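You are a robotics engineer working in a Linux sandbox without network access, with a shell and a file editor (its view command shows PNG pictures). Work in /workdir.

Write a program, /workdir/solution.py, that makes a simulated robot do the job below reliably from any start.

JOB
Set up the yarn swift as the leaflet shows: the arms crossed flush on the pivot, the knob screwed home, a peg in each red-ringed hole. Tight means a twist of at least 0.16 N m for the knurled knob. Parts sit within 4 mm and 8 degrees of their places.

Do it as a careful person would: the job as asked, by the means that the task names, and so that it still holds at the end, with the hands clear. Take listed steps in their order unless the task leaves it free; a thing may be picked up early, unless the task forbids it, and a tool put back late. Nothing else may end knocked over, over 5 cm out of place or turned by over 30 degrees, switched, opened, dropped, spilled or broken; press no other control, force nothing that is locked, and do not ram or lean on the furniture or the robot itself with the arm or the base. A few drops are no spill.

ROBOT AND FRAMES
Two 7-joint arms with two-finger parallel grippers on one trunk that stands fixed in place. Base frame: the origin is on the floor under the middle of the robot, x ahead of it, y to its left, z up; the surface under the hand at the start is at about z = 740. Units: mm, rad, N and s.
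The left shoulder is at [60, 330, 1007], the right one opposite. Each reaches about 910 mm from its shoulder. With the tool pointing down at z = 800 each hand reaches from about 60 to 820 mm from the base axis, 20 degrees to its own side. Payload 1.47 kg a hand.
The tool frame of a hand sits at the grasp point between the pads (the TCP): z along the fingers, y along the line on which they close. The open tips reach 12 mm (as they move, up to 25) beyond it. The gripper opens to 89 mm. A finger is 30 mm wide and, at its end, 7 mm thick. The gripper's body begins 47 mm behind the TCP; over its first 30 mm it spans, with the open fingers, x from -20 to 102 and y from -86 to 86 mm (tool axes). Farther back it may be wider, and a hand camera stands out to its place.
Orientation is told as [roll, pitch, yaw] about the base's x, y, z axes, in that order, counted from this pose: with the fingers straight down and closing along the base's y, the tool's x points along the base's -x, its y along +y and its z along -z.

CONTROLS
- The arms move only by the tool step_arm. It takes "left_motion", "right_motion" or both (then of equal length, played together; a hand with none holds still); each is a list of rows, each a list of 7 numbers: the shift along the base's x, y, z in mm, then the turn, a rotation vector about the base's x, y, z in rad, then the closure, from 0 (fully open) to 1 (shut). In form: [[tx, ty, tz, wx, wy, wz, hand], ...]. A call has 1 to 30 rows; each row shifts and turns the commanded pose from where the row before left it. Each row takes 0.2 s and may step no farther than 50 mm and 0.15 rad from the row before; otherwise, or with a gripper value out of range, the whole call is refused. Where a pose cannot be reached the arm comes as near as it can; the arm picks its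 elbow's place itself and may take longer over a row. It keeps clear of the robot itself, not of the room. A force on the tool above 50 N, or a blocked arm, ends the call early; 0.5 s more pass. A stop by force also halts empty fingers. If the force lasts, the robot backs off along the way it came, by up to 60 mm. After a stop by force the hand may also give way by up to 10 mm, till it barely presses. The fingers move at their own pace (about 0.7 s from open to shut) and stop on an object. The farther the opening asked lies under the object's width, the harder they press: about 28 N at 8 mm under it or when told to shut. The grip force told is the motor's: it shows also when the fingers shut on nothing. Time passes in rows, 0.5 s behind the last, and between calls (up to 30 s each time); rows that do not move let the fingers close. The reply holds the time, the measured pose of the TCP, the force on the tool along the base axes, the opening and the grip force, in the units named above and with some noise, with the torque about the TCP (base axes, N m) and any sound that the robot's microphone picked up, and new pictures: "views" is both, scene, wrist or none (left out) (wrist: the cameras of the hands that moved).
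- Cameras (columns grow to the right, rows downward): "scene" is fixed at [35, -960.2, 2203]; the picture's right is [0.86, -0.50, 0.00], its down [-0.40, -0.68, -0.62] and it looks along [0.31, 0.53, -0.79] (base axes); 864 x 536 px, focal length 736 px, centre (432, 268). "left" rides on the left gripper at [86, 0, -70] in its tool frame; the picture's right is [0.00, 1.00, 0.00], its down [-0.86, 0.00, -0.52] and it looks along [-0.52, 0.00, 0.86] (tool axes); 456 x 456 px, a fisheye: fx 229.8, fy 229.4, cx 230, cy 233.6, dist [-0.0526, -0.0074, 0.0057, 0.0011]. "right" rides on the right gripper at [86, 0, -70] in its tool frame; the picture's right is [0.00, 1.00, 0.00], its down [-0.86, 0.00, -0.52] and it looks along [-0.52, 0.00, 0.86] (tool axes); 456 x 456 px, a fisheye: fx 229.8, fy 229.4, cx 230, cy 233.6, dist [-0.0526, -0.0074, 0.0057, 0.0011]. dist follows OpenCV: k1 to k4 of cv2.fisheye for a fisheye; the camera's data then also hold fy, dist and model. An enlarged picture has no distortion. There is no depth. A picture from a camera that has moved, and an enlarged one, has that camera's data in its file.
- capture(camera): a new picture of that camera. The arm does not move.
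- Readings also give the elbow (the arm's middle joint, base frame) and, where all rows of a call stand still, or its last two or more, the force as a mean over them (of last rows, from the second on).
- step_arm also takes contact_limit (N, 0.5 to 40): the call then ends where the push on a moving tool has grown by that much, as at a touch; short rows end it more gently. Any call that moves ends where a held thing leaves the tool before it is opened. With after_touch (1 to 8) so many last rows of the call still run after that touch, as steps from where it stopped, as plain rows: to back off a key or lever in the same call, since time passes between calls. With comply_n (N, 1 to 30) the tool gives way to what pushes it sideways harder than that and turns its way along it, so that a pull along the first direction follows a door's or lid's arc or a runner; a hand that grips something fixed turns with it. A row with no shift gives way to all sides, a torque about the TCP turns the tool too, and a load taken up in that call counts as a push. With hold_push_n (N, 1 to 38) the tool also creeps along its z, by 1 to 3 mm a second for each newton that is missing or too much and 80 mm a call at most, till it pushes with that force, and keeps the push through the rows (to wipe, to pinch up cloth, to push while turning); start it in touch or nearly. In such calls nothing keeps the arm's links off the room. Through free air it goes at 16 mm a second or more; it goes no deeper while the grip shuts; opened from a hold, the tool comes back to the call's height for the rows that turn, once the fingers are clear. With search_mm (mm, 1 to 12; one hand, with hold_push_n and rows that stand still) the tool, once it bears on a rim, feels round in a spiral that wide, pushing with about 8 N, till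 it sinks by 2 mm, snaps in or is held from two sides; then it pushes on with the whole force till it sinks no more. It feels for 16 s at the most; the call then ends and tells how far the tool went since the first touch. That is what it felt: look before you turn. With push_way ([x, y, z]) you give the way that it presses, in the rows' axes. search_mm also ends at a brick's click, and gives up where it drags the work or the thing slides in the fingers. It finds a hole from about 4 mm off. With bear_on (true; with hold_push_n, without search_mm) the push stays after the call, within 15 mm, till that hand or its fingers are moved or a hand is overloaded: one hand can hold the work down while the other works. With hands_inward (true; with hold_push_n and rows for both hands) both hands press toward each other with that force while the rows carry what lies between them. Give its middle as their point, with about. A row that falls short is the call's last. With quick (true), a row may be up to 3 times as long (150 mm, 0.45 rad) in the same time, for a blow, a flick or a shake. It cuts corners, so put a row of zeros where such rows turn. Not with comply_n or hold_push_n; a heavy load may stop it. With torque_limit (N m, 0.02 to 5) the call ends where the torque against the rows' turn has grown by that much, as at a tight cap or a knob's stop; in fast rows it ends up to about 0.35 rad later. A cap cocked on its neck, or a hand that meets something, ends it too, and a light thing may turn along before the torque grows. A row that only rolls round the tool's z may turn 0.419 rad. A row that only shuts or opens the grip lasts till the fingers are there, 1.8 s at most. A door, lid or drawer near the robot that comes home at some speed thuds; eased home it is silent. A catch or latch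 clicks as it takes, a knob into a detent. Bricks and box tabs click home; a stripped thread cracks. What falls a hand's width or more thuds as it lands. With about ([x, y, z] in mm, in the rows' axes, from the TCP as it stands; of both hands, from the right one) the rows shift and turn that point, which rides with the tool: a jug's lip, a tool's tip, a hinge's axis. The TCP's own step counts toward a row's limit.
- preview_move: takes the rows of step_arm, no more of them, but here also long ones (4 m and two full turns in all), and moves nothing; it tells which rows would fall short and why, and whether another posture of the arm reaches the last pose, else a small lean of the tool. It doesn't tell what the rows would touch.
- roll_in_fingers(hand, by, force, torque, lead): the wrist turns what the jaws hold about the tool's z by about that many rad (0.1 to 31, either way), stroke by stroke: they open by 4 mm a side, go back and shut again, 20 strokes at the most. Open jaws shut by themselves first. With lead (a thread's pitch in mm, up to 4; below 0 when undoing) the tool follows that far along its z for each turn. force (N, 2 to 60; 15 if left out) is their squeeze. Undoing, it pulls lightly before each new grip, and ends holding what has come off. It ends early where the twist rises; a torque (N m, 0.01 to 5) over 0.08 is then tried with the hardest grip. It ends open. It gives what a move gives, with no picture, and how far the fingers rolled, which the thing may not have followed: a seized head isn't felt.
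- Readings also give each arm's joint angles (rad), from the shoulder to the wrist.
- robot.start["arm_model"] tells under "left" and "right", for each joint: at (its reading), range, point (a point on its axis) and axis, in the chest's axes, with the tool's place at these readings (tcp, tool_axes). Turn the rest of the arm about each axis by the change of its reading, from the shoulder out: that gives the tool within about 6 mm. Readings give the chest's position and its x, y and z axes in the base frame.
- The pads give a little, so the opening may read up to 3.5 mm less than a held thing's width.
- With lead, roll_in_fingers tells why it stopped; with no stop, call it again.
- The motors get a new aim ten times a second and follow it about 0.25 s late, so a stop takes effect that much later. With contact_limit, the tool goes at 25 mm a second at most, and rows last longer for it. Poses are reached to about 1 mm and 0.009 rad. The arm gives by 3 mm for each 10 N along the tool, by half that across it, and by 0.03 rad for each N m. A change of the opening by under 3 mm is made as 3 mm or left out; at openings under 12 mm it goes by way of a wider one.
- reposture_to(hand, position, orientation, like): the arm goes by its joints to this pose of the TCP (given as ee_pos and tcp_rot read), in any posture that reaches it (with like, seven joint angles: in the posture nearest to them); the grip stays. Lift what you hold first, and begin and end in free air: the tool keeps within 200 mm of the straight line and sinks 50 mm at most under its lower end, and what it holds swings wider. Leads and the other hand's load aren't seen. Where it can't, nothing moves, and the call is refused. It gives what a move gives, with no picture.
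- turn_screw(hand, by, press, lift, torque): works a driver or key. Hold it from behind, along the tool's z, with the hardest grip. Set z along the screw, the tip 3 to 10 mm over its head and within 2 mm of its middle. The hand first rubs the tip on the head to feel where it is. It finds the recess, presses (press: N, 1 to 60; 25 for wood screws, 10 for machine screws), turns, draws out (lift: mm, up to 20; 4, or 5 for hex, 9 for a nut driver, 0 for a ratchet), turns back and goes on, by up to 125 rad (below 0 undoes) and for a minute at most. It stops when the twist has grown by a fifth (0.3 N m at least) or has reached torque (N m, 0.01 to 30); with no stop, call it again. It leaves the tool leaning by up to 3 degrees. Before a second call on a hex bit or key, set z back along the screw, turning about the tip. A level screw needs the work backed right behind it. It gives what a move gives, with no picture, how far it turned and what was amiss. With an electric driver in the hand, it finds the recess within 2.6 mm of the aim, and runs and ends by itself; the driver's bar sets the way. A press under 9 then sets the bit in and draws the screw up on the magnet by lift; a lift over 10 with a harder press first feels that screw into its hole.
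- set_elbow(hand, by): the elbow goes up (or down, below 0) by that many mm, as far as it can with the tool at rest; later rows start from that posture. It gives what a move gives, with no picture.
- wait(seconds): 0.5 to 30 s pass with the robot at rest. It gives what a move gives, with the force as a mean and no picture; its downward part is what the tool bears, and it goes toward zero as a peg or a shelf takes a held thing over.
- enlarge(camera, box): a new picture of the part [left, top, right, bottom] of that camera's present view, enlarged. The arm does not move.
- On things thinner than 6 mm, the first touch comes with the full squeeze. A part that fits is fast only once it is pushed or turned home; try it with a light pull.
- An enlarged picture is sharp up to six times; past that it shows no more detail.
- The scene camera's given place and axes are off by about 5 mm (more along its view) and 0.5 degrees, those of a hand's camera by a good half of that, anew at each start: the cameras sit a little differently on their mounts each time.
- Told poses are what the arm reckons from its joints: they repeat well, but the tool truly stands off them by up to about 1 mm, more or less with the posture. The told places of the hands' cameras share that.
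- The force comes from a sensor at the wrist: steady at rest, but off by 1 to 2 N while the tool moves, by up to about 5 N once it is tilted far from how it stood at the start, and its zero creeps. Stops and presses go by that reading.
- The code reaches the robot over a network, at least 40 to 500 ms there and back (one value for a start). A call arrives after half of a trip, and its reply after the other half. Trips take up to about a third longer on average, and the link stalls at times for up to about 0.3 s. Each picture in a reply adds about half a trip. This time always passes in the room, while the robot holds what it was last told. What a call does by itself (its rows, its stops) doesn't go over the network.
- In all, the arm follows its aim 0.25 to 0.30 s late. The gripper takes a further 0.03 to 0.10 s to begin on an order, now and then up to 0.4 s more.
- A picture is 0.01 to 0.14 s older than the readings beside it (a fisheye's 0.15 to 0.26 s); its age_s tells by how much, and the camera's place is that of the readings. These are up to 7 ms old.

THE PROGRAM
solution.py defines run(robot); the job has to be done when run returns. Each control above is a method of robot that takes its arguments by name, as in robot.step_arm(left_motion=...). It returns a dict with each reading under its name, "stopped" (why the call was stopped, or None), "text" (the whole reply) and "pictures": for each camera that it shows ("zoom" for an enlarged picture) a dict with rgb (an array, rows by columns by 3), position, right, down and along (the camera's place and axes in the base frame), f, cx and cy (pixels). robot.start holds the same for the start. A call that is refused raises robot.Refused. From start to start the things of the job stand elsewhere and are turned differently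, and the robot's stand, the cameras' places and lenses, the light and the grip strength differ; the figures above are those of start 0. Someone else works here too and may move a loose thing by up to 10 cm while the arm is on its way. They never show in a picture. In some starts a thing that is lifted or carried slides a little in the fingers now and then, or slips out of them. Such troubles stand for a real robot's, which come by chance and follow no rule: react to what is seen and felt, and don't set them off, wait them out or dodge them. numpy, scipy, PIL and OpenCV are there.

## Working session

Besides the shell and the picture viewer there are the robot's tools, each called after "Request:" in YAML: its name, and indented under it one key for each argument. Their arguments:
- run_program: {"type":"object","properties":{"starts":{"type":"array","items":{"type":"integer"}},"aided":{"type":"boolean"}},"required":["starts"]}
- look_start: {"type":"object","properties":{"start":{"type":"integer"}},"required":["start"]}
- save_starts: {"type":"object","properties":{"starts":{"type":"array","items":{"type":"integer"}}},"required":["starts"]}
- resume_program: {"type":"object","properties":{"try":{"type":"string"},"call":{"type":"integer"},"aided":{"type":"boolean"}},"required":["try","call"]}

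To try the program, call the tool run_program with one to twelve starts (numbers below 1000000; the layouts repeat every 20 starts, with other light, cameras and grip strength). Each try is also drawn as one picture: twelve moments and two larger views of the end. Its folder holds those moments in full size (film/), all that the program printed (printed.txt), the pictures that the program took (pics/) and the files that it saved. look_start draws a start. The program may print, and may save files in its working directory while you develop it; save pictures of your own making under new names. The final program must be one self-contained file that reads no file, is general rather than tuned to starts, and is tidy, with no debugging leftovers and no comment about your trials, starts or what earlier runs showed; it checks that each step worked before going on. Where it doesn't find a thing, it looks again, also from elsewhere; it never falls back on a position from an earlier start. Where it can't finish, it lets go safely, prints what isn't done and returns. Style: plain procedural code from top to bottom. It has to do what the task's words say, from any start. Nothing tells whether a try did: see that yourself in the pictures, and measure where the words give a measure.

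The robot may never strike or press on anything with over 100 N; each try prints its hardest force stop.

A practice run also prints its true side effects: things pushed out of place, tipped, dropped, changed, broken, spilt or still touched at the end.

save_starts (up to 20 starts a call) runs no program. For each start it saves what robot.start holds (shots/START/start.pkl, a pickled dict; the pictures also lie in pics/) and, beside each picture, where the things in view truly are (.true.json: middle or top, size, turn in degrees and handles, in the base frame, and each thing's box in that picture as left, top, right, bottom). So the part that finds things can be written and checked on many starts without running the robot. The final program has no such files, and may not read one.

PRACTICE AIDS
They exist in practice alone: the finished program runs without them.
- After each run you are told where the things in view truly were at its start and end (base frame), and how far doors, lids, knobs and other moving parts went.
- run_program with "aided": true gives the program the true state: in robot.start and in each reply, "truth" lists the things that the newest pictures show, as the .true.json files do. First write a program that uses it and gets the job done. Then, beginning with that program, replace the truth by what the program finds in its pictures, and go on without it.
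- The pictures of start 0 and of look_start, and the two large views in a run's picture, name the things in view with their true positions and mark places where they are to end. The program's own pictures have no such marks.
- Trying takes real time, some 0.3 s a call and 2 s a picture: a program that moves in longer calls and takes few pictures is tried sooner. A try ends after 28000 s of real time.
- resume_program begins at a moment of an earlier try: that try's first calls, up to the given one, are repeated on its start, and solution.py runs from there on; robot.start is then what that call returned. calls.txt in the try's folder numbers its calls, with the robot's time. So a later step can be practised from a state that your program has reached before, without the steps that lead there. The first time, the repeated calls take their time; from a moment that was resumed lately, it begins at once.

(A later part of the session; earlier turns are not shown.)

```bash
cd /workdir/dev; cat src/10_robot.py src/20_parts.py
```

```text
"""Assemble the yarn swift: dark arm, pale arm, knob, then a peg in each ringed hole."""
import itertools

import cv2
import numpy as np
from scipy.ndimage import gaussian_filter1d
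from scipy.optimize import least_squares
from scipy.spatial.transform import Rotation

HANDS = ('left', 'right')
UP = np.array([0.0, 0.0, 1.0])
TABLE = 740.0

# The robot (mm, rad).
TOOL_DOWN = np.diag([-1.0, 1.0, -1.0])
FULL_OPEN = 88.9
WRIST_BEHIND, WRIST_ASIDE, WRIST_REACH = 246.6, 76.3, 638.0
TWIST_RANGE = 2.6

state = {}


class Trouble(Exception):
    """A step did not work out."""


# ---------------------------------------------------------------- geometry

def frame(position=(0, 0, 0), axes=np.eye(3)):
    pose = np.eye(4)
    pose[:3, :3], pose[:3, 3] = axes, position
    return pose


def turn(vector):
    return cv2.Rodrigues(np.array(vector, float))[0]


def turn_vector(axes):
    return Rotation.from_matrix(axes).as_rotvec()


def unit(vector):
    return vector / (np.linalg.norm(vector, axis=-1, keepdims=True) + 1e-12)


def heading(angle):
    return np.array([np.cos(angle), np.sin(angle), 0.0])


def bearing(vector):
    return np.arctan2(vector[1], vector[0])


def wrap(angle, period=2 * np.pi):
    return (angle + period / 2) % period - period / 2


def to_world(pose, points):
    return np.asarray(points) @ pose[:3, :3].T + pose[:3, 3]


def to_local(pose, points):
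    return (np.asarray(points) - pose[:3, 3]) @ pose[:3, :3]


def shifted(pose, shift):
    return frame(pose[:3, 3] + shift, pose[:3, :3])


def spun(pose, angle):
    """The pose turned about its own z."""
    return pose @ frame(axes=turn(UP * angle))


def circled(pose, middle, angle):
    """The pose turned about the vertical through a point."""
    return frame(middle + turn(UP * angle) @ (pose[:3, 3] - middle), turn(UP * angle) @ pose[:3, :3])


def at_height(pose, height):
    return frame([*pose[:2, 3], height], pose[:3, :3])


def apart(one, other):
    """Level distance between two poses."""
    return np.linalg.norm(one[:2, 3] - other[:2, 3])


def swing_between(start, end):
    """The shortest turn that takes one unit vector to another, as a rotation vector."""
    cross = np.cross(start, end)
    return unit(cross) * np.arctan2(np.linalg.norm(cross), start @ end)


def righted(pose, share):
    """A tool pose with this share of its slant taken out."""
    return frame(pose[:3, 3], turn(share * swing_between(pose[:3, 2], -UP)) @ pose[:3, :3])


def tool_axes(facing, lean=0.0):
    """Fingers down, the camera on the side `facing`; a lean raises the camera."""
    return turn(UP * (facing + np.pi)) @ TOOL_DOWN @ turn([0, lean, 0])


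# ---------------------------------------------------------------- the arms

def wrist_line(hand, pose):
    """From the shoulder to where the tool's axis passes the wrist."""
    return pose[:3, 3] - WRIST_BEHIND * pose[:3, 2] - state['shoulder'][hand]


def swing_and_twist(hand, pose):
    """The tool's tilt from straight down, and the camera's side counted from straight outward."""
    swing = swing_between(-UP, pose[:3, 2])
    facing = bearing(turn(-swing) @ pose[:3, 0])
    return swing, wrap(facing - bearing(wrist_line(hand, pose)))


def reach_margin(hand, pose):
    """How far (roughly in mm) a tool pose lies inside what the arm does in its plain posture."""
    line, along = wrist_line(hand, pose), pose[:3, 2]
    stretch = np.linalg.norm(line - WRIST_ASIDE * unit(line - (line @ along) * along))
    level = np.linalg.norm(line[:2])
    twist = swing_and_twist(hand, pose)[1]
    forearm = np.arctan2(line[2], level - WRIST_ASIDE) - np.arccos(min(stretch / 650, 1.0)) - 0.22
    forearm = np.cos(forearm) * heading(bearing(line)) + np.sin(forearm) * UP
    hinge = heading(bearing(line) + np.pi / 2)
    bent_down = np.cross(forearm, along) @ hinge > 0
    wrist_bend = np.arccos(np.clip(forearm @ along, -1, 1)) if bent_down else abs(along @ hinge)
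    off_trunk = np.linalg.norm((line + state['shoulder'][hand])[:2])
    return min(WRIST_REACH - stretch, level - 230, off_trunk - 190, 200 * (TWIST_RANGE - abs(twist)),
               200 * (wrist_bend - 0.3))


def poses_between(hand, start, goal, count, start_twist=None):
    """Poses on the straight way to the goal; the wrist turns through the middle of its range."""
    (swing0, twist0), (swing1, twist1) = swing_and_twist(hand, start), swing_and_twist(hand, goal)
    facing0 = bearing(wrist_line(hand, start)) + (twist0 if start_twist is None else start_twist)
    facing1 = bearing(wrist_line(hand, goal)) + twist1
    return [frame(start[:3, 3] + share * (goal[:3, 3] - start[:3, 3]),
                  turn(swing0 + share * (swing1 - swing0))
                  @ tool_axes(facing0 + share * (facing1 - facing0)))
            for share in np.linspace(0, 1, count + 1)[1:]]


def read(hand, what):
    return np.array(state['reading'][f'{hand}_{what}'], float)


def tool_pose(hand):
    axes = Rotation.from_euler('xyz', read(hand, 'tcp_rot')).as_matrix() @ TOOL_DOWN
    return frame(read(hand, 'ee_pos'), axes)


def wrist_twist(hand):
    """The twist of the present aim, on the side where the last joint really stands."""
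    joint = read(hand, 'joint angles')[6] * (1 if hand == 'left' else -1)
    return joint + wrap(swing_and_twist(hand, state['aim'][hand])[1] - joint)


def play(hand, poses, **options):
    """Lead one hand through the poses, a row each. Tells why it stopped, or None."""
    closure = float(np.clip(1 - state['width'][hand] / FULL_OPEN, 0, 1))
    for first in range(0, len(poses), 30):
        rows, last = [], state['aim'][hand]
        for pose in poses[first:first + 30]:
            step = [*(pose[:3, 3] - last[:3, 3]), *turn_vector(pose[:3, :3] @ last[:3, :3].T)]
            rows.append([round(float(value), 6) + 0.0 for value in step] + [closure])
            last = pose
        reply = state['reading'] = state['robot'].step_arm(**{hand + '_motion': rows}, **options)
        stop = reply['stopped'] or ('out of reach' if 'out of reach' in reply['text'] else None)
        state['aim'][hand] = tool_pose(hand) if stop else last
        if stop:
            return stop
    return None


def move(hand, *goals, step=35.0, rest=1, **options):
    """Go in straight lines through the tool poses, standing still for `rest` rows at each."""
    start, twist, poses = state['aim'][hand], wrist_twist(hand), []
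    for goal in goals:
        way = [start] + poses_between(hand, start, goal, 4, twist)
        angle = max(np.linalg.norm(turn_vector(b[:3, :3] @ a[:3, :3].T)) for a, b in zip(way, way[1:]))
        count = int(np.ceil(max(np.linalg.norm(goal[:3, 3] - start[:3, 3]) / step, 4 * angle / 0.13) - 1e-3))
        if count:
            poses += poses_between(hand, start, goal, count, twist) + [goal] * rest
            start, twist = goal, None
    return play(hand, poses, **options)


def set_fingers(hand, width):
    state['width'][hand] = width
    play(hand, [state['aim'][hand]] * 3)
    return float(read(hand, 'width'))


def finger_reach(width):
    """How far the finger tips stand beyond the TCP at this opening."""
    return np.sqrt(55.0 ** 2 - (width / 2 - 9.0) ** 2) - 30.0


def level_elbow(hand):
    if abs(read(hand, 'joint angles')[2]) > 0.45:
        state['reading'] = state['robot'].set_elbow(hand=hand, by=200)
        state['aim'][hand] = tool_pose(hand)


def high_pose(hand, azimuth, radius, lean=0.0):
    """A pose high above the table, at a bearing and distance from the shoulder."""
    place = state['shoulder'][hand] + radius * heading(azimuth)
    return frame([place[0], place[1], TABLE + 320], tool_axes(azimuth, lean))


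def park_pose(hand):
    return high_pose(hand, 1.0 if hand == 'left' else -1.0, 340)


# ---------------------------------------------------------------- pictures

def camera_pose(picture):
    axes = np.column_stack([picture['right'], picture['down'], picture['along']])
    return frame(picture['position'], Rotation.from_matrix(axes).as_matrix())


def make_view(picture, hand):
    """A picture with its camera's pose, reckoned from the tool's so that pictures and moves agree."""
    view = {key: picture.get(key) for key in ('f', 'fy', 'cx', 'cy', 'dist')}
    told = tool_pose(hand) @ state['mount'][hand]
    view.update(rgb=np.asarray(picture['rgb'], np.float32), told=told, pose=told @ state['camera error'][hand],
                tool=tool_pose(hand), width=float(read(hand, 'width')), held=state['held'].get(hand))
    return view


def project(view, points):
    """Pixel places of points of the base frame."""
    x, y, z = np.moveaxis(to_local(view['pose'], points), -1, 0)
    if view['dist'] is None:
        scale = 1 / np.maximum(z, 1e-3)
    else:
        radius = np.hypot(x, y) + 1e-9
        angle = np.minimum(np.arctan2(radius, z), 1.5)
        scale = angle * np.polyval([*view['dist'][::-1], 1.0], angle ** 2) / radius
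    return np.stack([view['f'] * x * scale + view['cx'],
                     (view['fy'] or view['f']) * y * scale + view['cy']], -1)


def in_picture(view, pixels, margin):
    size = np.array(view['rgb'].shape[1::-1])
    seen = ((pixels > margin) & (pixels < size - 1 - margin)).all(-1)
    if view['dist'] is not None:
        seen &= np.linalg.norm(pixels - [view['cx'], view['cy']], axis=-1) < 1.02 * view['f']
    return seen


def sample(image, pixels):
    return cv2.remap(image, pixels.astype(np.float32), None, cv2.INTER_LINEAR, borderMode=cv2.BORDER_REPLICATE)


def capture(hand):
    return make_view(state['robot'].capture(camera=hand)['pictures'][hand], hand)


def close_up(hand, points):
    """An enlarged picture of the hand's camera that takes in these points."""
    lens = dict(state['lens'][hand], pose=tool_pose(hand) @ state['mount'][hand] @ state['camera error'][hand])
    size = np.array(lens['rgb'].shape[1::-1])
    pixels = np.clip(project(lens, points), 0.13 * size, 0.87 * size)
    half = max(np.ptp(pixels, axis=0).max() / 2 + 4, size.min() / 12)
    half = min(half, 0.26 * size.min())
    middle = np.clip((pixels.min(0) + pixels.max(0)) / 2, half + 0.08 * size, 0.92 * size - half)
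    box = [int(value) for value in (*(middle - half), *(middle + half))]
    return make_view(state['robot'].enlarge(camera=hand, box=box)['pictures']['zoom'], hand)


def connect(robot):
    """Take over the robot's readings, shoulders and cameras as they are at the start."""
    start = robot.start
    chest = frame(start['chest position'], np.array(start['chest axes']).T)
    state.clear()
    state.update({
        'robot': robot, 'reading': start, 'busy': None,            # the last reply; the hand that is not parked
        'aim': {}, 'width': {}, 'held': {}, 'shoulder': {},        # for each hand
        'mount': {}, 'lens': {}, 'calibrated': set(), 'camera error': dict.fromkeys(HANDS, np.eye(4)),
        'swift': frame(-UP * TABLE), 'mounted': [('base', np.eye(4))], 'rings': {}, 'tight': False,
        'loose': [], 'scenery': [], 'field': None, 'disturbed': False, 'false leads': [],
        'wanted': 'dark arm', 'tried': [], 'leeway': 0.0})
    for hand in HANDS:
        picture = start['pictures'][hand]
        state['aim'][hand], state['width'][hand] = tool_pose(hand), FULL_OPEN
        state['shoulder'][hand] = to_world(chest, start['arm_model'][hand]['point'][1])
        state['mount'][hand] = np.linalg.inv(tool_pose(hand)) @ camera_pose(picture)
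        state['lens'][hand] = make_view(picture, hand)


# ---------------------------------------------------------------- the parts

# Each part's frame has its origin in the middle of its underside (a peg's: at its tip), z up.
ARM_LENGTH, ARM_WIDTH, ARM_HEIGHT, NOTCH = 360.0, 32.0, 18.0, 33.0
PEG_HOLES, PEG_HOLE, PIVOT_HOLE, RING = (85.0, 122.0, 159.0), 10.5, 9.5, (12.6, 19.0)
BASE_RADIUS, HUB_TOP, THREAD_FOOT, THREAD_START, STUD_TOP, PITCH = 81.9, 50.0, 68.5, 76.0, 82.0, 1.25
KNOB_HEIGHT, PEG_LENGTH, PEG_SHAFT, PEG_TIP, HOLDER_FLOOR = 23.0, 106.0, 16.0, 13.0, 7.0
LEAFLET_WIDTH, LEAFLET_DEPTH, LEAFLET_HEIGHT = 420.0, 193.0, 265.0

# Turned parts: (radius, height) from the bottom up.
PROFILES = {
    'base': [(BASE_RADIUS, 0.7), (BASE_RADIUS, 9), (36, 13), (28, 22), (28, HUB_TOP), (4, HUB_TOP),
             (4, THREAD_FOOT), (4, 80), (3, STUD_TOP)],
    'knob': [(10.8, 0), (10.8, 4), (16.7, 7), (16.7, 20), (14, KNOB_HEIGHT)],
    'peg': [(4, 0), (5, 1.5), (5, PEG_TIP), (8, PEG_TIP), (8, 88), (11, 93), (11, 101), (6, PEG_LENGTH)],
}
ARMS = ('dark arm', 'pale arm')
NOTCH_SIDE = {'dark arm': 1, 'pale arm': -1}

# Where the fingers usually take a part, how wide it is there, and how far they open for it.
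GRIP_POINT = {'knob': (0, 0, 13.5), 'peg': (0, 0, 97), **dict.fromkeys(ARMS, (-42, 0, 9))}
GRIP_WIDTH = {'knob': 34.0, 'peg': 22.0, **dict.fromkeys(ARMS, ARM_WIDTH)}
OPENING = {'knob': 47.0, 'peg': 37.0, **dict.fromkeys(ARMS, 48.0)}

# Where the parts go, in the frame of the swift: the base's, turned with the dark arm.
SEATS = {'dark arm': frame(UP * HUB_TOP), 'pale arm': spun(frame(UP * HUB_TOP), np.pi / 2),
         'knob': frame(UP * THREAD_START)}


def lowest(kind, pose):
    """The height of a part's lowest point."""
    if kind in ARMS:
        corners = [(x, y, z) for x in (-180, 180) for y in (-16, 16) for z in (0, ARM_HEIGHT)]
        return to_world(pose, corners)[:, 2].min()
    return min(pose[2, 3] + height * pose[2, 2] - radius * np.hypot(*pose[2, :2]) for radius, height in PROFILES[kind])


def roll_of(pose):
    """By how many quarter turns an arm lies rolled over."""
    return round(np.arctan2(pose[2, 1], pose[2, 2]) / (np.pi / 2)) % 4


def rolled(pose, quarters):
    """An arm's pose after rolling it on the spot."""
    middle, axes = UP * ARM_HEIGHT / 2, turn([quarters * np.pi / 2, 0, 0])
    result = pose @ frame(middle - axes @ middle, axes)
    return shifted(result, UP * (lowest(ARMS[0], pose) - lowest(ARMS[0], result)))


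def circle(middle, radius, count):
    spokes = np.array([heading(angle) for angle in np.arange(count) * 2 * np.pi / count])
    return np.asarray(middle) + radius * spokes, np.cross(UP, spokes)


def segment(start, end, count):
    start, end = np.array(start, float), np.array(end, float)
    shares = (np.arange(count)[:, None] + 0.5) / count
    return start + shares * (end - start), np.tile(unit(end - start), (count, 1))


def turned_edges(profile, eye):
    """The rims of a turned part, and the outlines of its upright stretches as seen from the eye."""
    edges = [circle(UP * height, radius, int(16 + 1.6 * radius)) for radius, height in profile]
    for (radius, low), (other, high) in zip(profile, profile[1:]):
        if radius == other and np.hypot(*eye[:2]) > 1.5 * radius:
            for side in (-1, 1):
                spoke = radius * heading(bearing(eye) + side * np.arccos(radius / np.hypot(*eye[:2])))
                edges.append(segment(spoke + UP * low, spoke + UP * high, int(2 + (high - low) / 4)))
    return edges


def arm_edges(kind, up):
    """The rims of the face of an arm that looks up: its outline, its notch, its holes and rings."""
    end, side, gap, half = ARM_LENGTH / 2, ARM_WIDTH / 2, NOTCH / 2, ARM_HEIGHT / 2
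    notched = half + half * NOTCH_SIDE[kind]
    if abs(up[1]) > 0.7:
        outline = [(end, ARM_HEIGHT - notched), (end, notched), (gap, notched), (gap, half)]
        corners = np.array([(x, np.sign(up[1]) * side, z) for x, z in outline + [(-x, z) for x, z in outline[::-1]]])
        return [segment(a, b, int(8 + np.linalg.norm(a - b) / 5)) for a, b in zip(corners, np.roll(corners, 1, 0))]
    top = half + half * np.sign(up[2])
    middle = half if top == notched else top
    edges = [circle(UP * middle, PIVOT_HOLE / 2, 24)]
    for way in (-1, 1):
        edges += [segment([way * gap, y, top], [way * end, y, top], 40) for y in (-side, side)]
        edges += [segment([-gap, way * side, middle], [gap, way * side, middle], 8),
                  segment([way * end, -side, top], [way * end, side, top], 8),
                  segment([way * gap, -side, top], [way * gap, side, top], 12)]
    if top:
        edges += [circle([way * hole, 0, top], PEG_HOLE / 2, 16) for way in (-1, 1) for hole in PEG_HOLES]
        edges += [circle([x, 0, top], size / 2, 24) for x in state['rings'].get(kind, ()) for size in RING]
    return edges


def inside(kind, points, slack=0.0):
    """Which points (in the part's frame) lie within the part, grown by the slack."""
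    x, y, z = np.moveaxis(points, -1, 0)
    if kind in PROFILES:
        radii, heights = np.array(PROFILES[kind]).T
        return (np.hypot(x, y) < np.interp(z, heights, radii) + slack) & (z > -slack) & (z < heights[-1] + slack)
    notch = (abs(x) < NOTCH / 2 - slack) & ((z - ARM_HEIGHT / 2) * NOTCH_SIDE[kind] > slack)
    return ((abs(x) < ARM_LENGTH / 2 + slack) & (abs(y) < ARM_WIDTH / 2 + slack)
            & (abs(z - ARM_HEIGHT / 2) < ARM_HEIGHT / 2 + slack) & ~notch)


def behind_gripper(view, points):
    """Which points the fingers or the gripper's body hide from a hand's camera."""
    eye, points = to_local(view['tool'], view['pose'][:3, 3]), to_local(view['tool'], points)
    rays = points - eye
    hidden = rays[..., 0] < -2.4 * rays[..., 2]
    for x in np.linspace(-16, 16, 5):
        share = (x - eye[0]) / np.minimum(rays[..., 0], -1e-6)
        y, z = eye[1] + share * rays[..., 1], eye[2] + share * rays[..., 2]
        out, back = abs(y) - view['width'] / 2, finger_reach(view['width']) + 1.5 - z
        hidden |= (share < 1) & (back > 0) & (out > -1) & (out < 13 + 0.5 * back)
    return hidden


def visible_edges(view, kind, pose, others=()):
    """Points on the part's edges that the camera can see, and the edges' directions there."""
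    eye = to_local(pose, view['pose'][:3, 3])
    edges = turned_edges(PROFILES[kind], eye) if kind in PROFILES else arm_edges(kind, pose[2, :3])
    points, tangents = (np.vstack(column) for column in zip(*edges))
    seen = in_picture(view, project(view, to_world(pose, points)), 8) & ~behind_gripper(view, to_world(pose, points))
    points, tangents = points[seen], tangents[seen]
    rays = points[:, None] + unit(eye - points)[:, None] * np.geomspace(0.5, 160, 90)[:, None]
    hidden = inside(kind, rays, -0.1).any(1)
    for other, place in others:
        hidden |= inside(other, to_local(place, to_world(pose, rays)), 0.7).any(1)
    return points[~hidden], tangents[~hidden]
```

```bash
cd /workdir/dev; cat src/40_plan.py
```

```text
# ---------------------------------------------------------------- room to move

# Rough solids of each kind of thing: (round or square, height of the middle, half sizes).
SOLIDS = {
    'base': [(True, 6, (82, 82, 6)), (True, 25, (32, 32, 25)), (True, 66, (4, 4, 16))],
    'knob': [(True, 11.5, (17, 17, 11.5))],
    'peg': [(True, 53, (11, 11, 53))],
    'holder': [(False, 3, (28, 27, 10))],
    'leaflet': [(False, 164, (60, 225, 180))],
    **dict.fromkeys(ARMS, [(False, 9, (180, 16, 9))]),
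}

# The ways to grip a part: the tool's lean against the part's own upright, and how far along
# the part from the usual point. Most of them are for parts that have fallen.
SLANTS = [way * lean for lean in (0.6, 0.8, 1.0, 1.25, 1.57, 1.9) for way in (1, -1)]
GRIPS = {'knob': [(lean, 0) for lean in (0, 0.1, 0.2, -0.3, 0.4, *SLANTS, -2.25, 2.45, -2.7, np.pi)],
         'peg': ([(lean, 0) for lean in (0, 0.2, -0.3, 0.4)]
                 + [(lean, drop) for drop in (0, 25, 40, 55, 70) for lean in SLANTS]),
         **dict.fromkeys(ARMS, [(lean, drop) for drop in (0, 50) for lean in (0, 0.2, -0.3, 0.4, 0.6, 0.8)])}
HOVER, DRAG = 55.0, 26.0
TIP_BALLS = 10

# Where each part is held (ahead, aside, up) while the camera looks past it at its seat.
LOOKOUT = {'knob': (-22, 0, 42), 'peg': (-10, 0, 34), **dict.fromkeys(ARMS, (0, 65, 46))}


def loose_parts(kind):
    return [part for part in state['loose'] if part['kind'] == kind]


def mounted_things(swift=None):
    return [(kind, (state['swift'] if swift is None else swift) @ seat) for kind, seat in state['mounted']]


def things_about(without=None, swift=None):
    """Everything known to stand on the table, as (kind, pose)."""
    loose = [(part['kind'], part['pose']) for part in state['loose'] if part is not without]
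    return mounted_things(swift) + loose + state['scenery']


def arms_to_come():
    return [(arm, state['swift'] @ SEATS[arm]) for arm in ARMS if not is_mounted(arm)]


def solids_of(things):
    solids = []
    for kind, pose in things:
        if kind == 'leaflet':
            pose = pose @ frame(axes=turn([0, np.arctan2(LEAFLET_DEPTH, LEAFLET_HEIGHT), 0])) @ frame([45, 0, 0])
        for is_round, middle, half in SOLIDS[kind]:
            solids.append((is_round, pose @ frame(UP * middle), np.array(half, float)))
    return solids


def gripper_balls(width):
    """Balls (x, y, z, radius) that cover the hand, those of the finger tips first."""
    tip, side = finger_reach(width), width / 2
    pairs = [(x, side + 3.5, tip - 4.5, 4.5) for x in (-11, 0, 11)] + [(x, side + 5, tip - 12, 7) for x in (-8, 8)]
    pairs += [(x, side + 6, tip - 24, 10) for x in (-7, 7)] + [(0, side + 7, -20, 16), (0, side + 21, -38, 17)]
    pairs += [(0, side / 2 + 53, -55, 14), (10, 30, -66, 23), (-10, 30, -66, 23), (0, 22, -110, 41)]
    singles = [(10, 0, -66, 23), (-10, 0, -66, 23), (-42, 0, -99, 27), (88, 0, -82, 29), (56, 0, -108, 22),
               (0, 0, -160, 54), (0, 0, -225, 62)]
    return np.array([(x, way * y, z, radius) for x, y, z, radius in pairs for way in (-1, 1)] + singles, float)


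def part_balls(kind):
    if kind in ARMS:
        return np.array([(x, y, 9, 11) for x in np.linspace(-172, 172, 21) for y in (-7, 7)], float)
    if kind == 'peg':
        return np.array([(0, 0, z, 11) for z in np.linspace(9, 97, 7)], float)
    return np.array([(0, 0, 13, 18) if kind == 'knob' else (0, 0, 32, 34)], float)


def middle_of(kind, pose):
    return to_world(pose, part_balls(kind)[:, :3].mean(0))


def bottom_of(pose, balls):
    return (to_world(pose, balls[:, :3])[:, 2] - balls[:, 3]).min()


def stray(point):
    """How far a point lies outside the part of the table on which the job's things stood."""
    if state['field'] is None:
        return 0.0
    return max(0.0, -cv2.pointPolygonTest(state['field'], (float(point[0]), float(point[1])), True))


def room(poses, balls, solids):
    """The least gap between the solids and the balls, over all these poses of the balls' frame."""
    middles = np.array([to_world(pose, balls[:, :3]) for pose in poses])
    gap = 100.0
    for is_round, pose, half in solids:
        local = abs(to_local(pose, middles))
        if is_round:
            local[..., 0], local[..., 1] = np.hypot(local[..., 0], local[..., 1]), 0
        gap = min(gap, (np.linalg.norm(np.maximum(local - half, 0), axis=-1) - balls[:, 3]).min())
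    return gap


def pose_cost(hand, pose, width, solids, floor, rise=HOVER):
    """How awkward it is to come down on a tool pose from above; infinite where it can't be done."""
    if pose[2, 2] > -0.5:
        return np.inf
    balls = gripper_balls(width)
    if bottom_of(pose, balls[TIP_BALLS:]) < floor + 2:
        return np.inf
    margin = min(reach_margin(hand, pose), reach_margin(hand, shifted(pose, UP * rise)))
    if margin < 0:
        return np.inf
    solids = [solid for solid in solids if solid[1][2, 3] + abs(solid[1][2, :3]) @ solid[2] > floor + 1]
    gap = room([shifted(pose, UP * lift) for lift in np.linspace(0, rise, 4)], balls, solids)
    if gap < 1.5 - state['leeway']:
        return np.inf
    slant = 2 * abs(pose[2, 1]) + 5 * max(0.0, pose[2, 2] + 0.68)
    return 15 / (margin + 10) + 6 / (max(gap, 1.5) + 2) + 0.5 * max(1.5 - gap, 0) + 0.1 * abs(swing_and_twist(hand, pose)[1]) + slant


def spins(kind, pose):
    """The poses in which a part looks just the same."""
    if kind in ARMS:
        return [pose, spun(pose, np.pi)]
    if abs(pose[2, 2]) < 0.9:
        pose = spun(pose, bearing(-pose[2, :3]))
        return [spun(pose, half + roll) for half in (0, np.pi) for roll in (0, -0.2, 0.2, -0.4, 0.4)]
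    return [spun(pose, angle) for angle in np.arange(24) * np.pi / 12]


def grip_point(kind, drop):
    return GRIP_POINT[kind] - drop * (heading(0) if kind in ARMS else UP)


def grip_width(kind, drop):
    return PEG_SHAFT if kind == 'peg' and drop else GRIP_WIDTH[kind]


def opening(kind, lean, drop):
    """How far the fingers open for a grip: only just enough for a peg that may lie in a tight place."""
    return grip_width(kind, drop) + 4.5 if kind == 'peg' and lean in SLANTS else OPENING[kind]


def grasp_pose(kind, pose, lean, drop=0):
    """The tool pose that takes a part in this way, the finger tips clear of what it rests on; or None."""
    roll = roll_of(pose) if kind in ARMS else 0
    axes = pose[:3, :3] @ turn([-roll * np.pi / 2, 0, 0]) @ tool_axes(0, lean)
    if axes[2, 2] > -0.5:
        return None
    tip, side = finger_reach(GRIP_WIDTH[kind]), opening(kind, lean, drop) / 2 + 7
    point = to_world(pose, grip_point(kind, drop)) + UP * 15 * (roll % 2)
    tool = frame(point - (tip - 12) * axes[:, 2], axes)
    corners = to_world(tool, [(x, y, tip - 3) for x in (-12, 12) for y in (-side, side)])
    rise = max(0.0, lowest(kind, pose) + 5.5 - corners[:, 2].min())
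    tool[:3, 3] += rise * unit(UP - axes[2, 1] * axes[:, 1]) / np.sqrt(1 - axes[2, 1] ** 2)
    x, _, z = to_local(tool, point)
    return tool if abs(x) < 10 and z < tip - 2.5 else None


def grasps_of(kind, pose, style):
    """All grasps of a part in one of its GRIPS, each with the like-looking pose that it belongs to."""
    return [(grasp, same) for same in spins(kind, pose) if (grasp := grasp_pose(kind, same, *style)) is not None]


def best_way(part, seat, things):
    """The handiest way to bring a part to a seat, or with None just to lift it: (cost, hand, grasp, style of grip)."""
    kind, solids = part['kind'], solids_of(things)
    floor, best = lowest(kind, part['pose']), (np.inf, None, None, None)
    overhead = [(other, pose) for other, pose in things if other in ARMS and lowest(other, pose) > floor + 15]
    if room([shifted(part['pose'], UP * lift) for lift in (20, 40, 60)], part_balls(kind), solids_of(overhead)) < 2:
        return best
    for (lean, drop), hand in itertools.product(GRIPS[kind], HANDS):
        extra = 2 * min(abs(lean), 1.6) + drop / 80 + 1.5 * (drop > 0) + 0.3 * (hand != state['busy'])
        extra += 1.5 * max(0, state['tried'].count((hand, lean)) - 1)
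        if extra < best[0]:
            grasps = grasps_of(kind, part['pose'], (lean, drop))
            costs = [extra + pose_cost(hand, grasp, opening(kind, lean, drop), solids, floor) for grasp, _ in grasps]
            for index in np.argsort(costs)[:2]:
                grasp, pose = grasps[index]
                hold = np.linalg.inv(grasp) @ pose
                if costs[index] < best[0]:
                    cost = costs[index] + (0 if seat is None else best_put(hand, kind, hold, seat, solids)[0])
                    best = (cost, hand, grasp, (lean, drop)) if cost < best[0] else best
    return best


def best_put(hand, kind, hold, seat, solids):
    """The handiest tool pose that sets a held part in its seat, and its cost."""
    options = []
    for pose in spins(kind, seat):
        tool = pose @ np.linalg.inv(hold)
        cost = pose_cost(hand, tool, OPENING[kind], solids, lowest(kind, seat))
        if kind == 'peg':
            cost += 0.3 * abs(unit(tool[:2, 0]) @ unit(seat[:2, 3] - state['swift'][:2, 3]))
        options.append((cost, tool))
    return min(options, key=lambda option: option[0])


def cross_room(swift, kinds, without=None):
    """The gap between these arms, seated on a swift, and the things round it."""
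    around = [(part['kind'], part['pose']) for part in state['loose'] if part is not without] + state['scenery']
    return room([swift @ SEATS[kind] for kind in kinds], part_balls(ARMS[0]), solids_of(around))


def plan_step(kind, seat, swift):
    """The handiest way to bring a loose part of this kind to a seat on the swift, and that part."""
    options = [((np.inf, None, None, None), None)]
    for part in loose_parts(kind):
        if kind not in ARMS or cross_room(swift, [kind], part) > -2:
            options.append((best_way(part, swift @ seat, things_about(part, swift)), part))
    return min(options, key=lambda option: option[0][0])


def hand_balls(hand):
    """Balls that cover the hand and what it holds."""
    balls, held = gripper_balls(state['width'][hand]), state['held'].get(hand)
    if not held:
        return balls
    own = part_balls(held['kind'])
    return np.vstack([balls, np.c_[to_world(held['hold'], own[:, :3]), own[:, 3]]])


def lookout(hand, put, solids):
    """A tool pose beside and above the one that seats the held part, from which the camera sees past it."""
    options, offset = [], np.subtract(LOOKOUT[state['held'][hand]['kind']], (30 * max(put[2, 0], 0), 0, 0))
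    for side, rise in itertools.product((-1, 1), (1, 1.65)):
        stand = shifted(put, turn(UP * bearing(put[:3, 0])) @ (offset * (1, side, rise)))
        gap = room([stand] + poses_between(hand, stand, at_height(put, stand[2, 3]), 4), hand_balls(hand), solids)
        cost = 10 * max(0, 8 - gap) + 2 * max(0, 10 - reach_margin(hand, stand)) + 20 * rise
        options.append((cost + apart(stand, state['aim'][hand]) / 30, stand))
    return min(options, key=lambda option: option[0])[1]


def plan_route(hand, goal):
    """Way points to a tool pose: up only as far as need be, across, and down."""
    start, balls, solids = state['aim'][hand], hand_balls(hand), solids_of(things_about())
    solids.append((False, frame(UP * (TABLE - 50)), np.array([3000, 3000, 50])))
    floor = min(start[2, 3], goal[2, 3]) if hand in state['held'] or apart(start, goal) < 130 else TABLE + 190
    inward = unit((state['shoulder'][hand] - (start[:3, 3] + goal[:3, 3]) / 2) * [1, 1, 0])
    choices = itertools.product((0, 15, 35, 60, 100, 150, 210, -30, -60), (0, 90, 180, -90), (0, 50), (0, 0.7))
    ends, best = min(8.0, room([start, goal], balls, solids) - 0.5), (-np.inf, None)
    for lift, detour, tuck, ease in sorted(choices, key=lambda choice: np.abs(choice) @ [1, 0.4, 2, 250]):
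        low, high = (shifted(at_height(righted(pose, ease), max(pose[2, 3], floor + lift)), tuck * inward)
                     for pose in (start, goal))
        middle = shifted(poses_between(hand, low, high, 2, wrist_twist(hand))[0], detour * inward)
        way = [low] + poses_between(hand, low, middle, 10, wrist_twist(hand)) + poses_between(hand, middle, high, 10)
        ramps = poses_between(hand, start, low, 4) + poses_between(hand, goal, high, 4)
        margin = min(room(way + ramps if tuck or ease else way, balls, solids) - ends,
                     min(reach_margin(hand, pose) for pose in way[1:] + ramps) + 8)
        if margin > best[0]:
            best = (margin, [low] + [middle] * (detour != 0) + [high, goal])
        if margin >= 0:
            break
    if best[0] < -6:
        raise Trouble('no clear way for the hand')
    return best[1]


def backed(pose, far=80):
    """A tool pose drawn back along the fingers."""
    return pose @ frame(-UP * far)


def meeting(giver, taker, hold):
    """Where one hand can pass an upside-down arm to the other, both level and facing each other.
    Gives the two tool poses; `hold` is how the taker is to have the arm."""
    solids, options = solids_of(things_about()), []
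    side = turn([np.pi / 2 if taker == 'right' else -np.pi / 2, 0, 0])
    for x, y, angle in itertools.product(np.arange(380, 640, 40), np.arange(-240, 300, 40), np.linspace(-0.6, 0.6, 5)):
        arm = frame([x, y, TABLE + 215], turn(UP * angle) @ side)
        poses = {giver: arm @ np.linalg.inv(state['held'][giver]['hold']), taker: arm @ np.linalg.inv(hold)}
        margin = min(reach_margin(hand, pose) for hand in HANDS for pose in (poses[hand], backed(poses[hand])))
        if margin > 20:
            gap = min(room([arm], part_balls(ARMS[0]), solids), room(poses.values(), gripper_balls(60), solids))
            if gap > 15:
                cost = stray([x - 60, y]) + 3 * abs(angle) - min(margin, 90) - min(gap, 40)
                options.append((cost, poses[giver], poses[taker]))
    if not options:
        raise Trouble('the hands have no room to meet')
    return min(options, key=lambda option: option[0])[1:]


def roomiest_cross():
    """The swift, turned so that its cross will leave the most room for all the steps."""
    best = (np.inf, state['swift'])
    for angle in np.arange(0, np.pi, np.pi / 24):
        swift = spun(state['swift'], angle)
        cost = 30 / (max(cross_room(swift, ARMS), 0) + 0.3)
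        for index, kind in enumerate(ARMS + ('knob',)):
            arms = [(arm, swift @ SEATS[arm]) for arm in ARMS[:index]]
            for part in loose_parts(kind):
                things = [thing for thing in things_about(part) if thing[0] not in ARMS[:index]] + arms
                cost += min(best_way(part, swift @ SEATS[kind], things)[0], 20) if cost < best[0] else 0
        best = min(best, (cost, swift), key=lambda option: option[0])
    return best[1]


def best_drag(kind, swift):
    """The handiest way for shut fingers, set on top of a loose part of this kind, to draw it out to where
    there is more room: (cost, part, hand, tool pose, shift)."""
    options, balls = [(np.inf, None, None, None, None)], part_balls(kind)
    for part in loose_parts(kind):
        pose, solids = part['pose'], solids_of(things_about(part, swift))
        top = to_world(pose, balls[-1, :3]) + UP * (balls[-1, 3] + 3)
        rolls = kind not in ARMS and abs(pose[2, 2]) < 0.9
        for angle in np.array((-2, 2) if rolls else range(8)) * np.pi / 4:
            shift = DRAG * heading(bearing(pose[:3, 2]) + angle)
            gain = room([shifted(pose, shift / 4)], balls, solids) - room([pose], balls, solids)
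            if gain < 1 or stray(top + shift) > max(stray(top), 30):
                continue
            for facing, lean, hand in itertools.product(np.arange(8) * np.pi / 4, (0, 0.25), HANDS):
                axes = tool_axes(bearing(shift) + facing, lean)
                press = frame(top - finger_reach(0) * axes[:, 2] + UP * 15 * lean, axes)
                cost = sum(pose_cost(hand, end, 0, solids, TABLE) for end in (press, shifted(press, shift)))
                options.append((cost + 8 * lean + 3 * abs(np.sin(facing)) - gain, part, hand, press, shift))
    return min(options, key=lambda option: option[0])


def freeing_cost(kind, swift):
    """How awkward it is to lift a loose part of this kind at all; far more where it can only be dragged."""
    cost = min(best_way(part, None, things_about(part, swift))[0] for part in loose_parts(kind))
    return 60 + best_drag(kind, swift)[0] if state['leeway'] and not np.isfinite(cost) else cost


def helpful_spin(kind, seat):
    """An angle by which the mounted cross can be spun to bring a seat in reach or to uncover a part; or 0."""
    arms, options = [arm for arm in ARMS if is_mounted(arm)], [(1e3, 0)]
    present = freeing_cost(kind, state['swift'])
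    for way in (-1, 1) if arms else ():
        least = min(4.0, cross_room(state['swift'], arms) - 1)
        for angle in way * np.arange(0.15, np.pi, 0.15):
            swift = spun(state['swift'], angle)
            if cross_room(swift, arms) < least:
                break
            options.append((plan_step(kind, seat, swift)[0][0] + abs(angle), angle))
            if present > 30 and (cost := freeing_cost(kind, swift)) < present - 25:
                options.append((cost + 1 + abs(angle), angle))
    return min(options)[1]


def resting_places(kind, pose, things):
    """Poses on the table for a part that are clear of the things, the roomy and near ones first.
    A turned part that is not upright is laid on its side."""
    axes = turn(UP * bearing(pose[:3, 0]))
    if kind in ARMS:
        axes = axes @ turn([roll_of(pose) * np.pi / 2, 0, 0])
    elif pose[2, 2] < 0.9:
        axes = turn([0, np.pi / 2 - 0.037 * (kind == 'peg'), 0])
    rest = frame(-axes @ part_balls(kind)[:, :3].mean(0), axes)
    rest = shifted(rest, UP * (TABLE - lowest(kind, rest)))
    solids = solids_of(things)
    spots = [np.array([x, y, 0]) for x in range(160, 900, 40) for y in range(-600, 800, 40) if not stray([x, y])]
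    spots.sort(key=lambda spot: np.linalg.norm(spot - pose[:3, 3]))
    angles = np.arange(0, np.pi, np.pi / 8) if kind in ARMS else [0] if axes[2, 2] > 0.9 else np.arange(8) * np.pi / 4
    for (least, most), spot, angle in itertools.product(((30, np.inf), (14, 30)), spots, angles):
        place = shifted(circled(rest, np.zeros(3), angle), spot)
        if least < room([place], part_balls(kind), solids) <= most:
            yield place


def handy_places(part, seat):
    """Free poses on the table from which a part can be brought to its seat; an arm lies right side up in them.
    For a knob on its crown, a step ahead is to lie on its side, or where it can be tipped on its side."""
    kind = part['kind']
    things = things_about(part) + ([] if kind in ARMS else arms_to_come())
    pose = rolled(part['pose'], -roll_of(part['pose'])) if kind in ARMS else part['pose']
    for place in itertools.islice(resting_places(kind, pose, things), 600):
        if pose[2, 2] < -0.5:
            carried = shifted(pose, (middle_of(kind, place) - middle_of(kind, pose)) * [1, 1, 0])
            if best_way(dict(part, pose=carried), place, things)[0] < 8:
                yield from (place, at_height(carried, TABLE + KNOB_HEIGHT))
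        elif best_way(dict(part, pose=place), state['swift'] @ seat, things)[0] < 4.5:
            yield place
```

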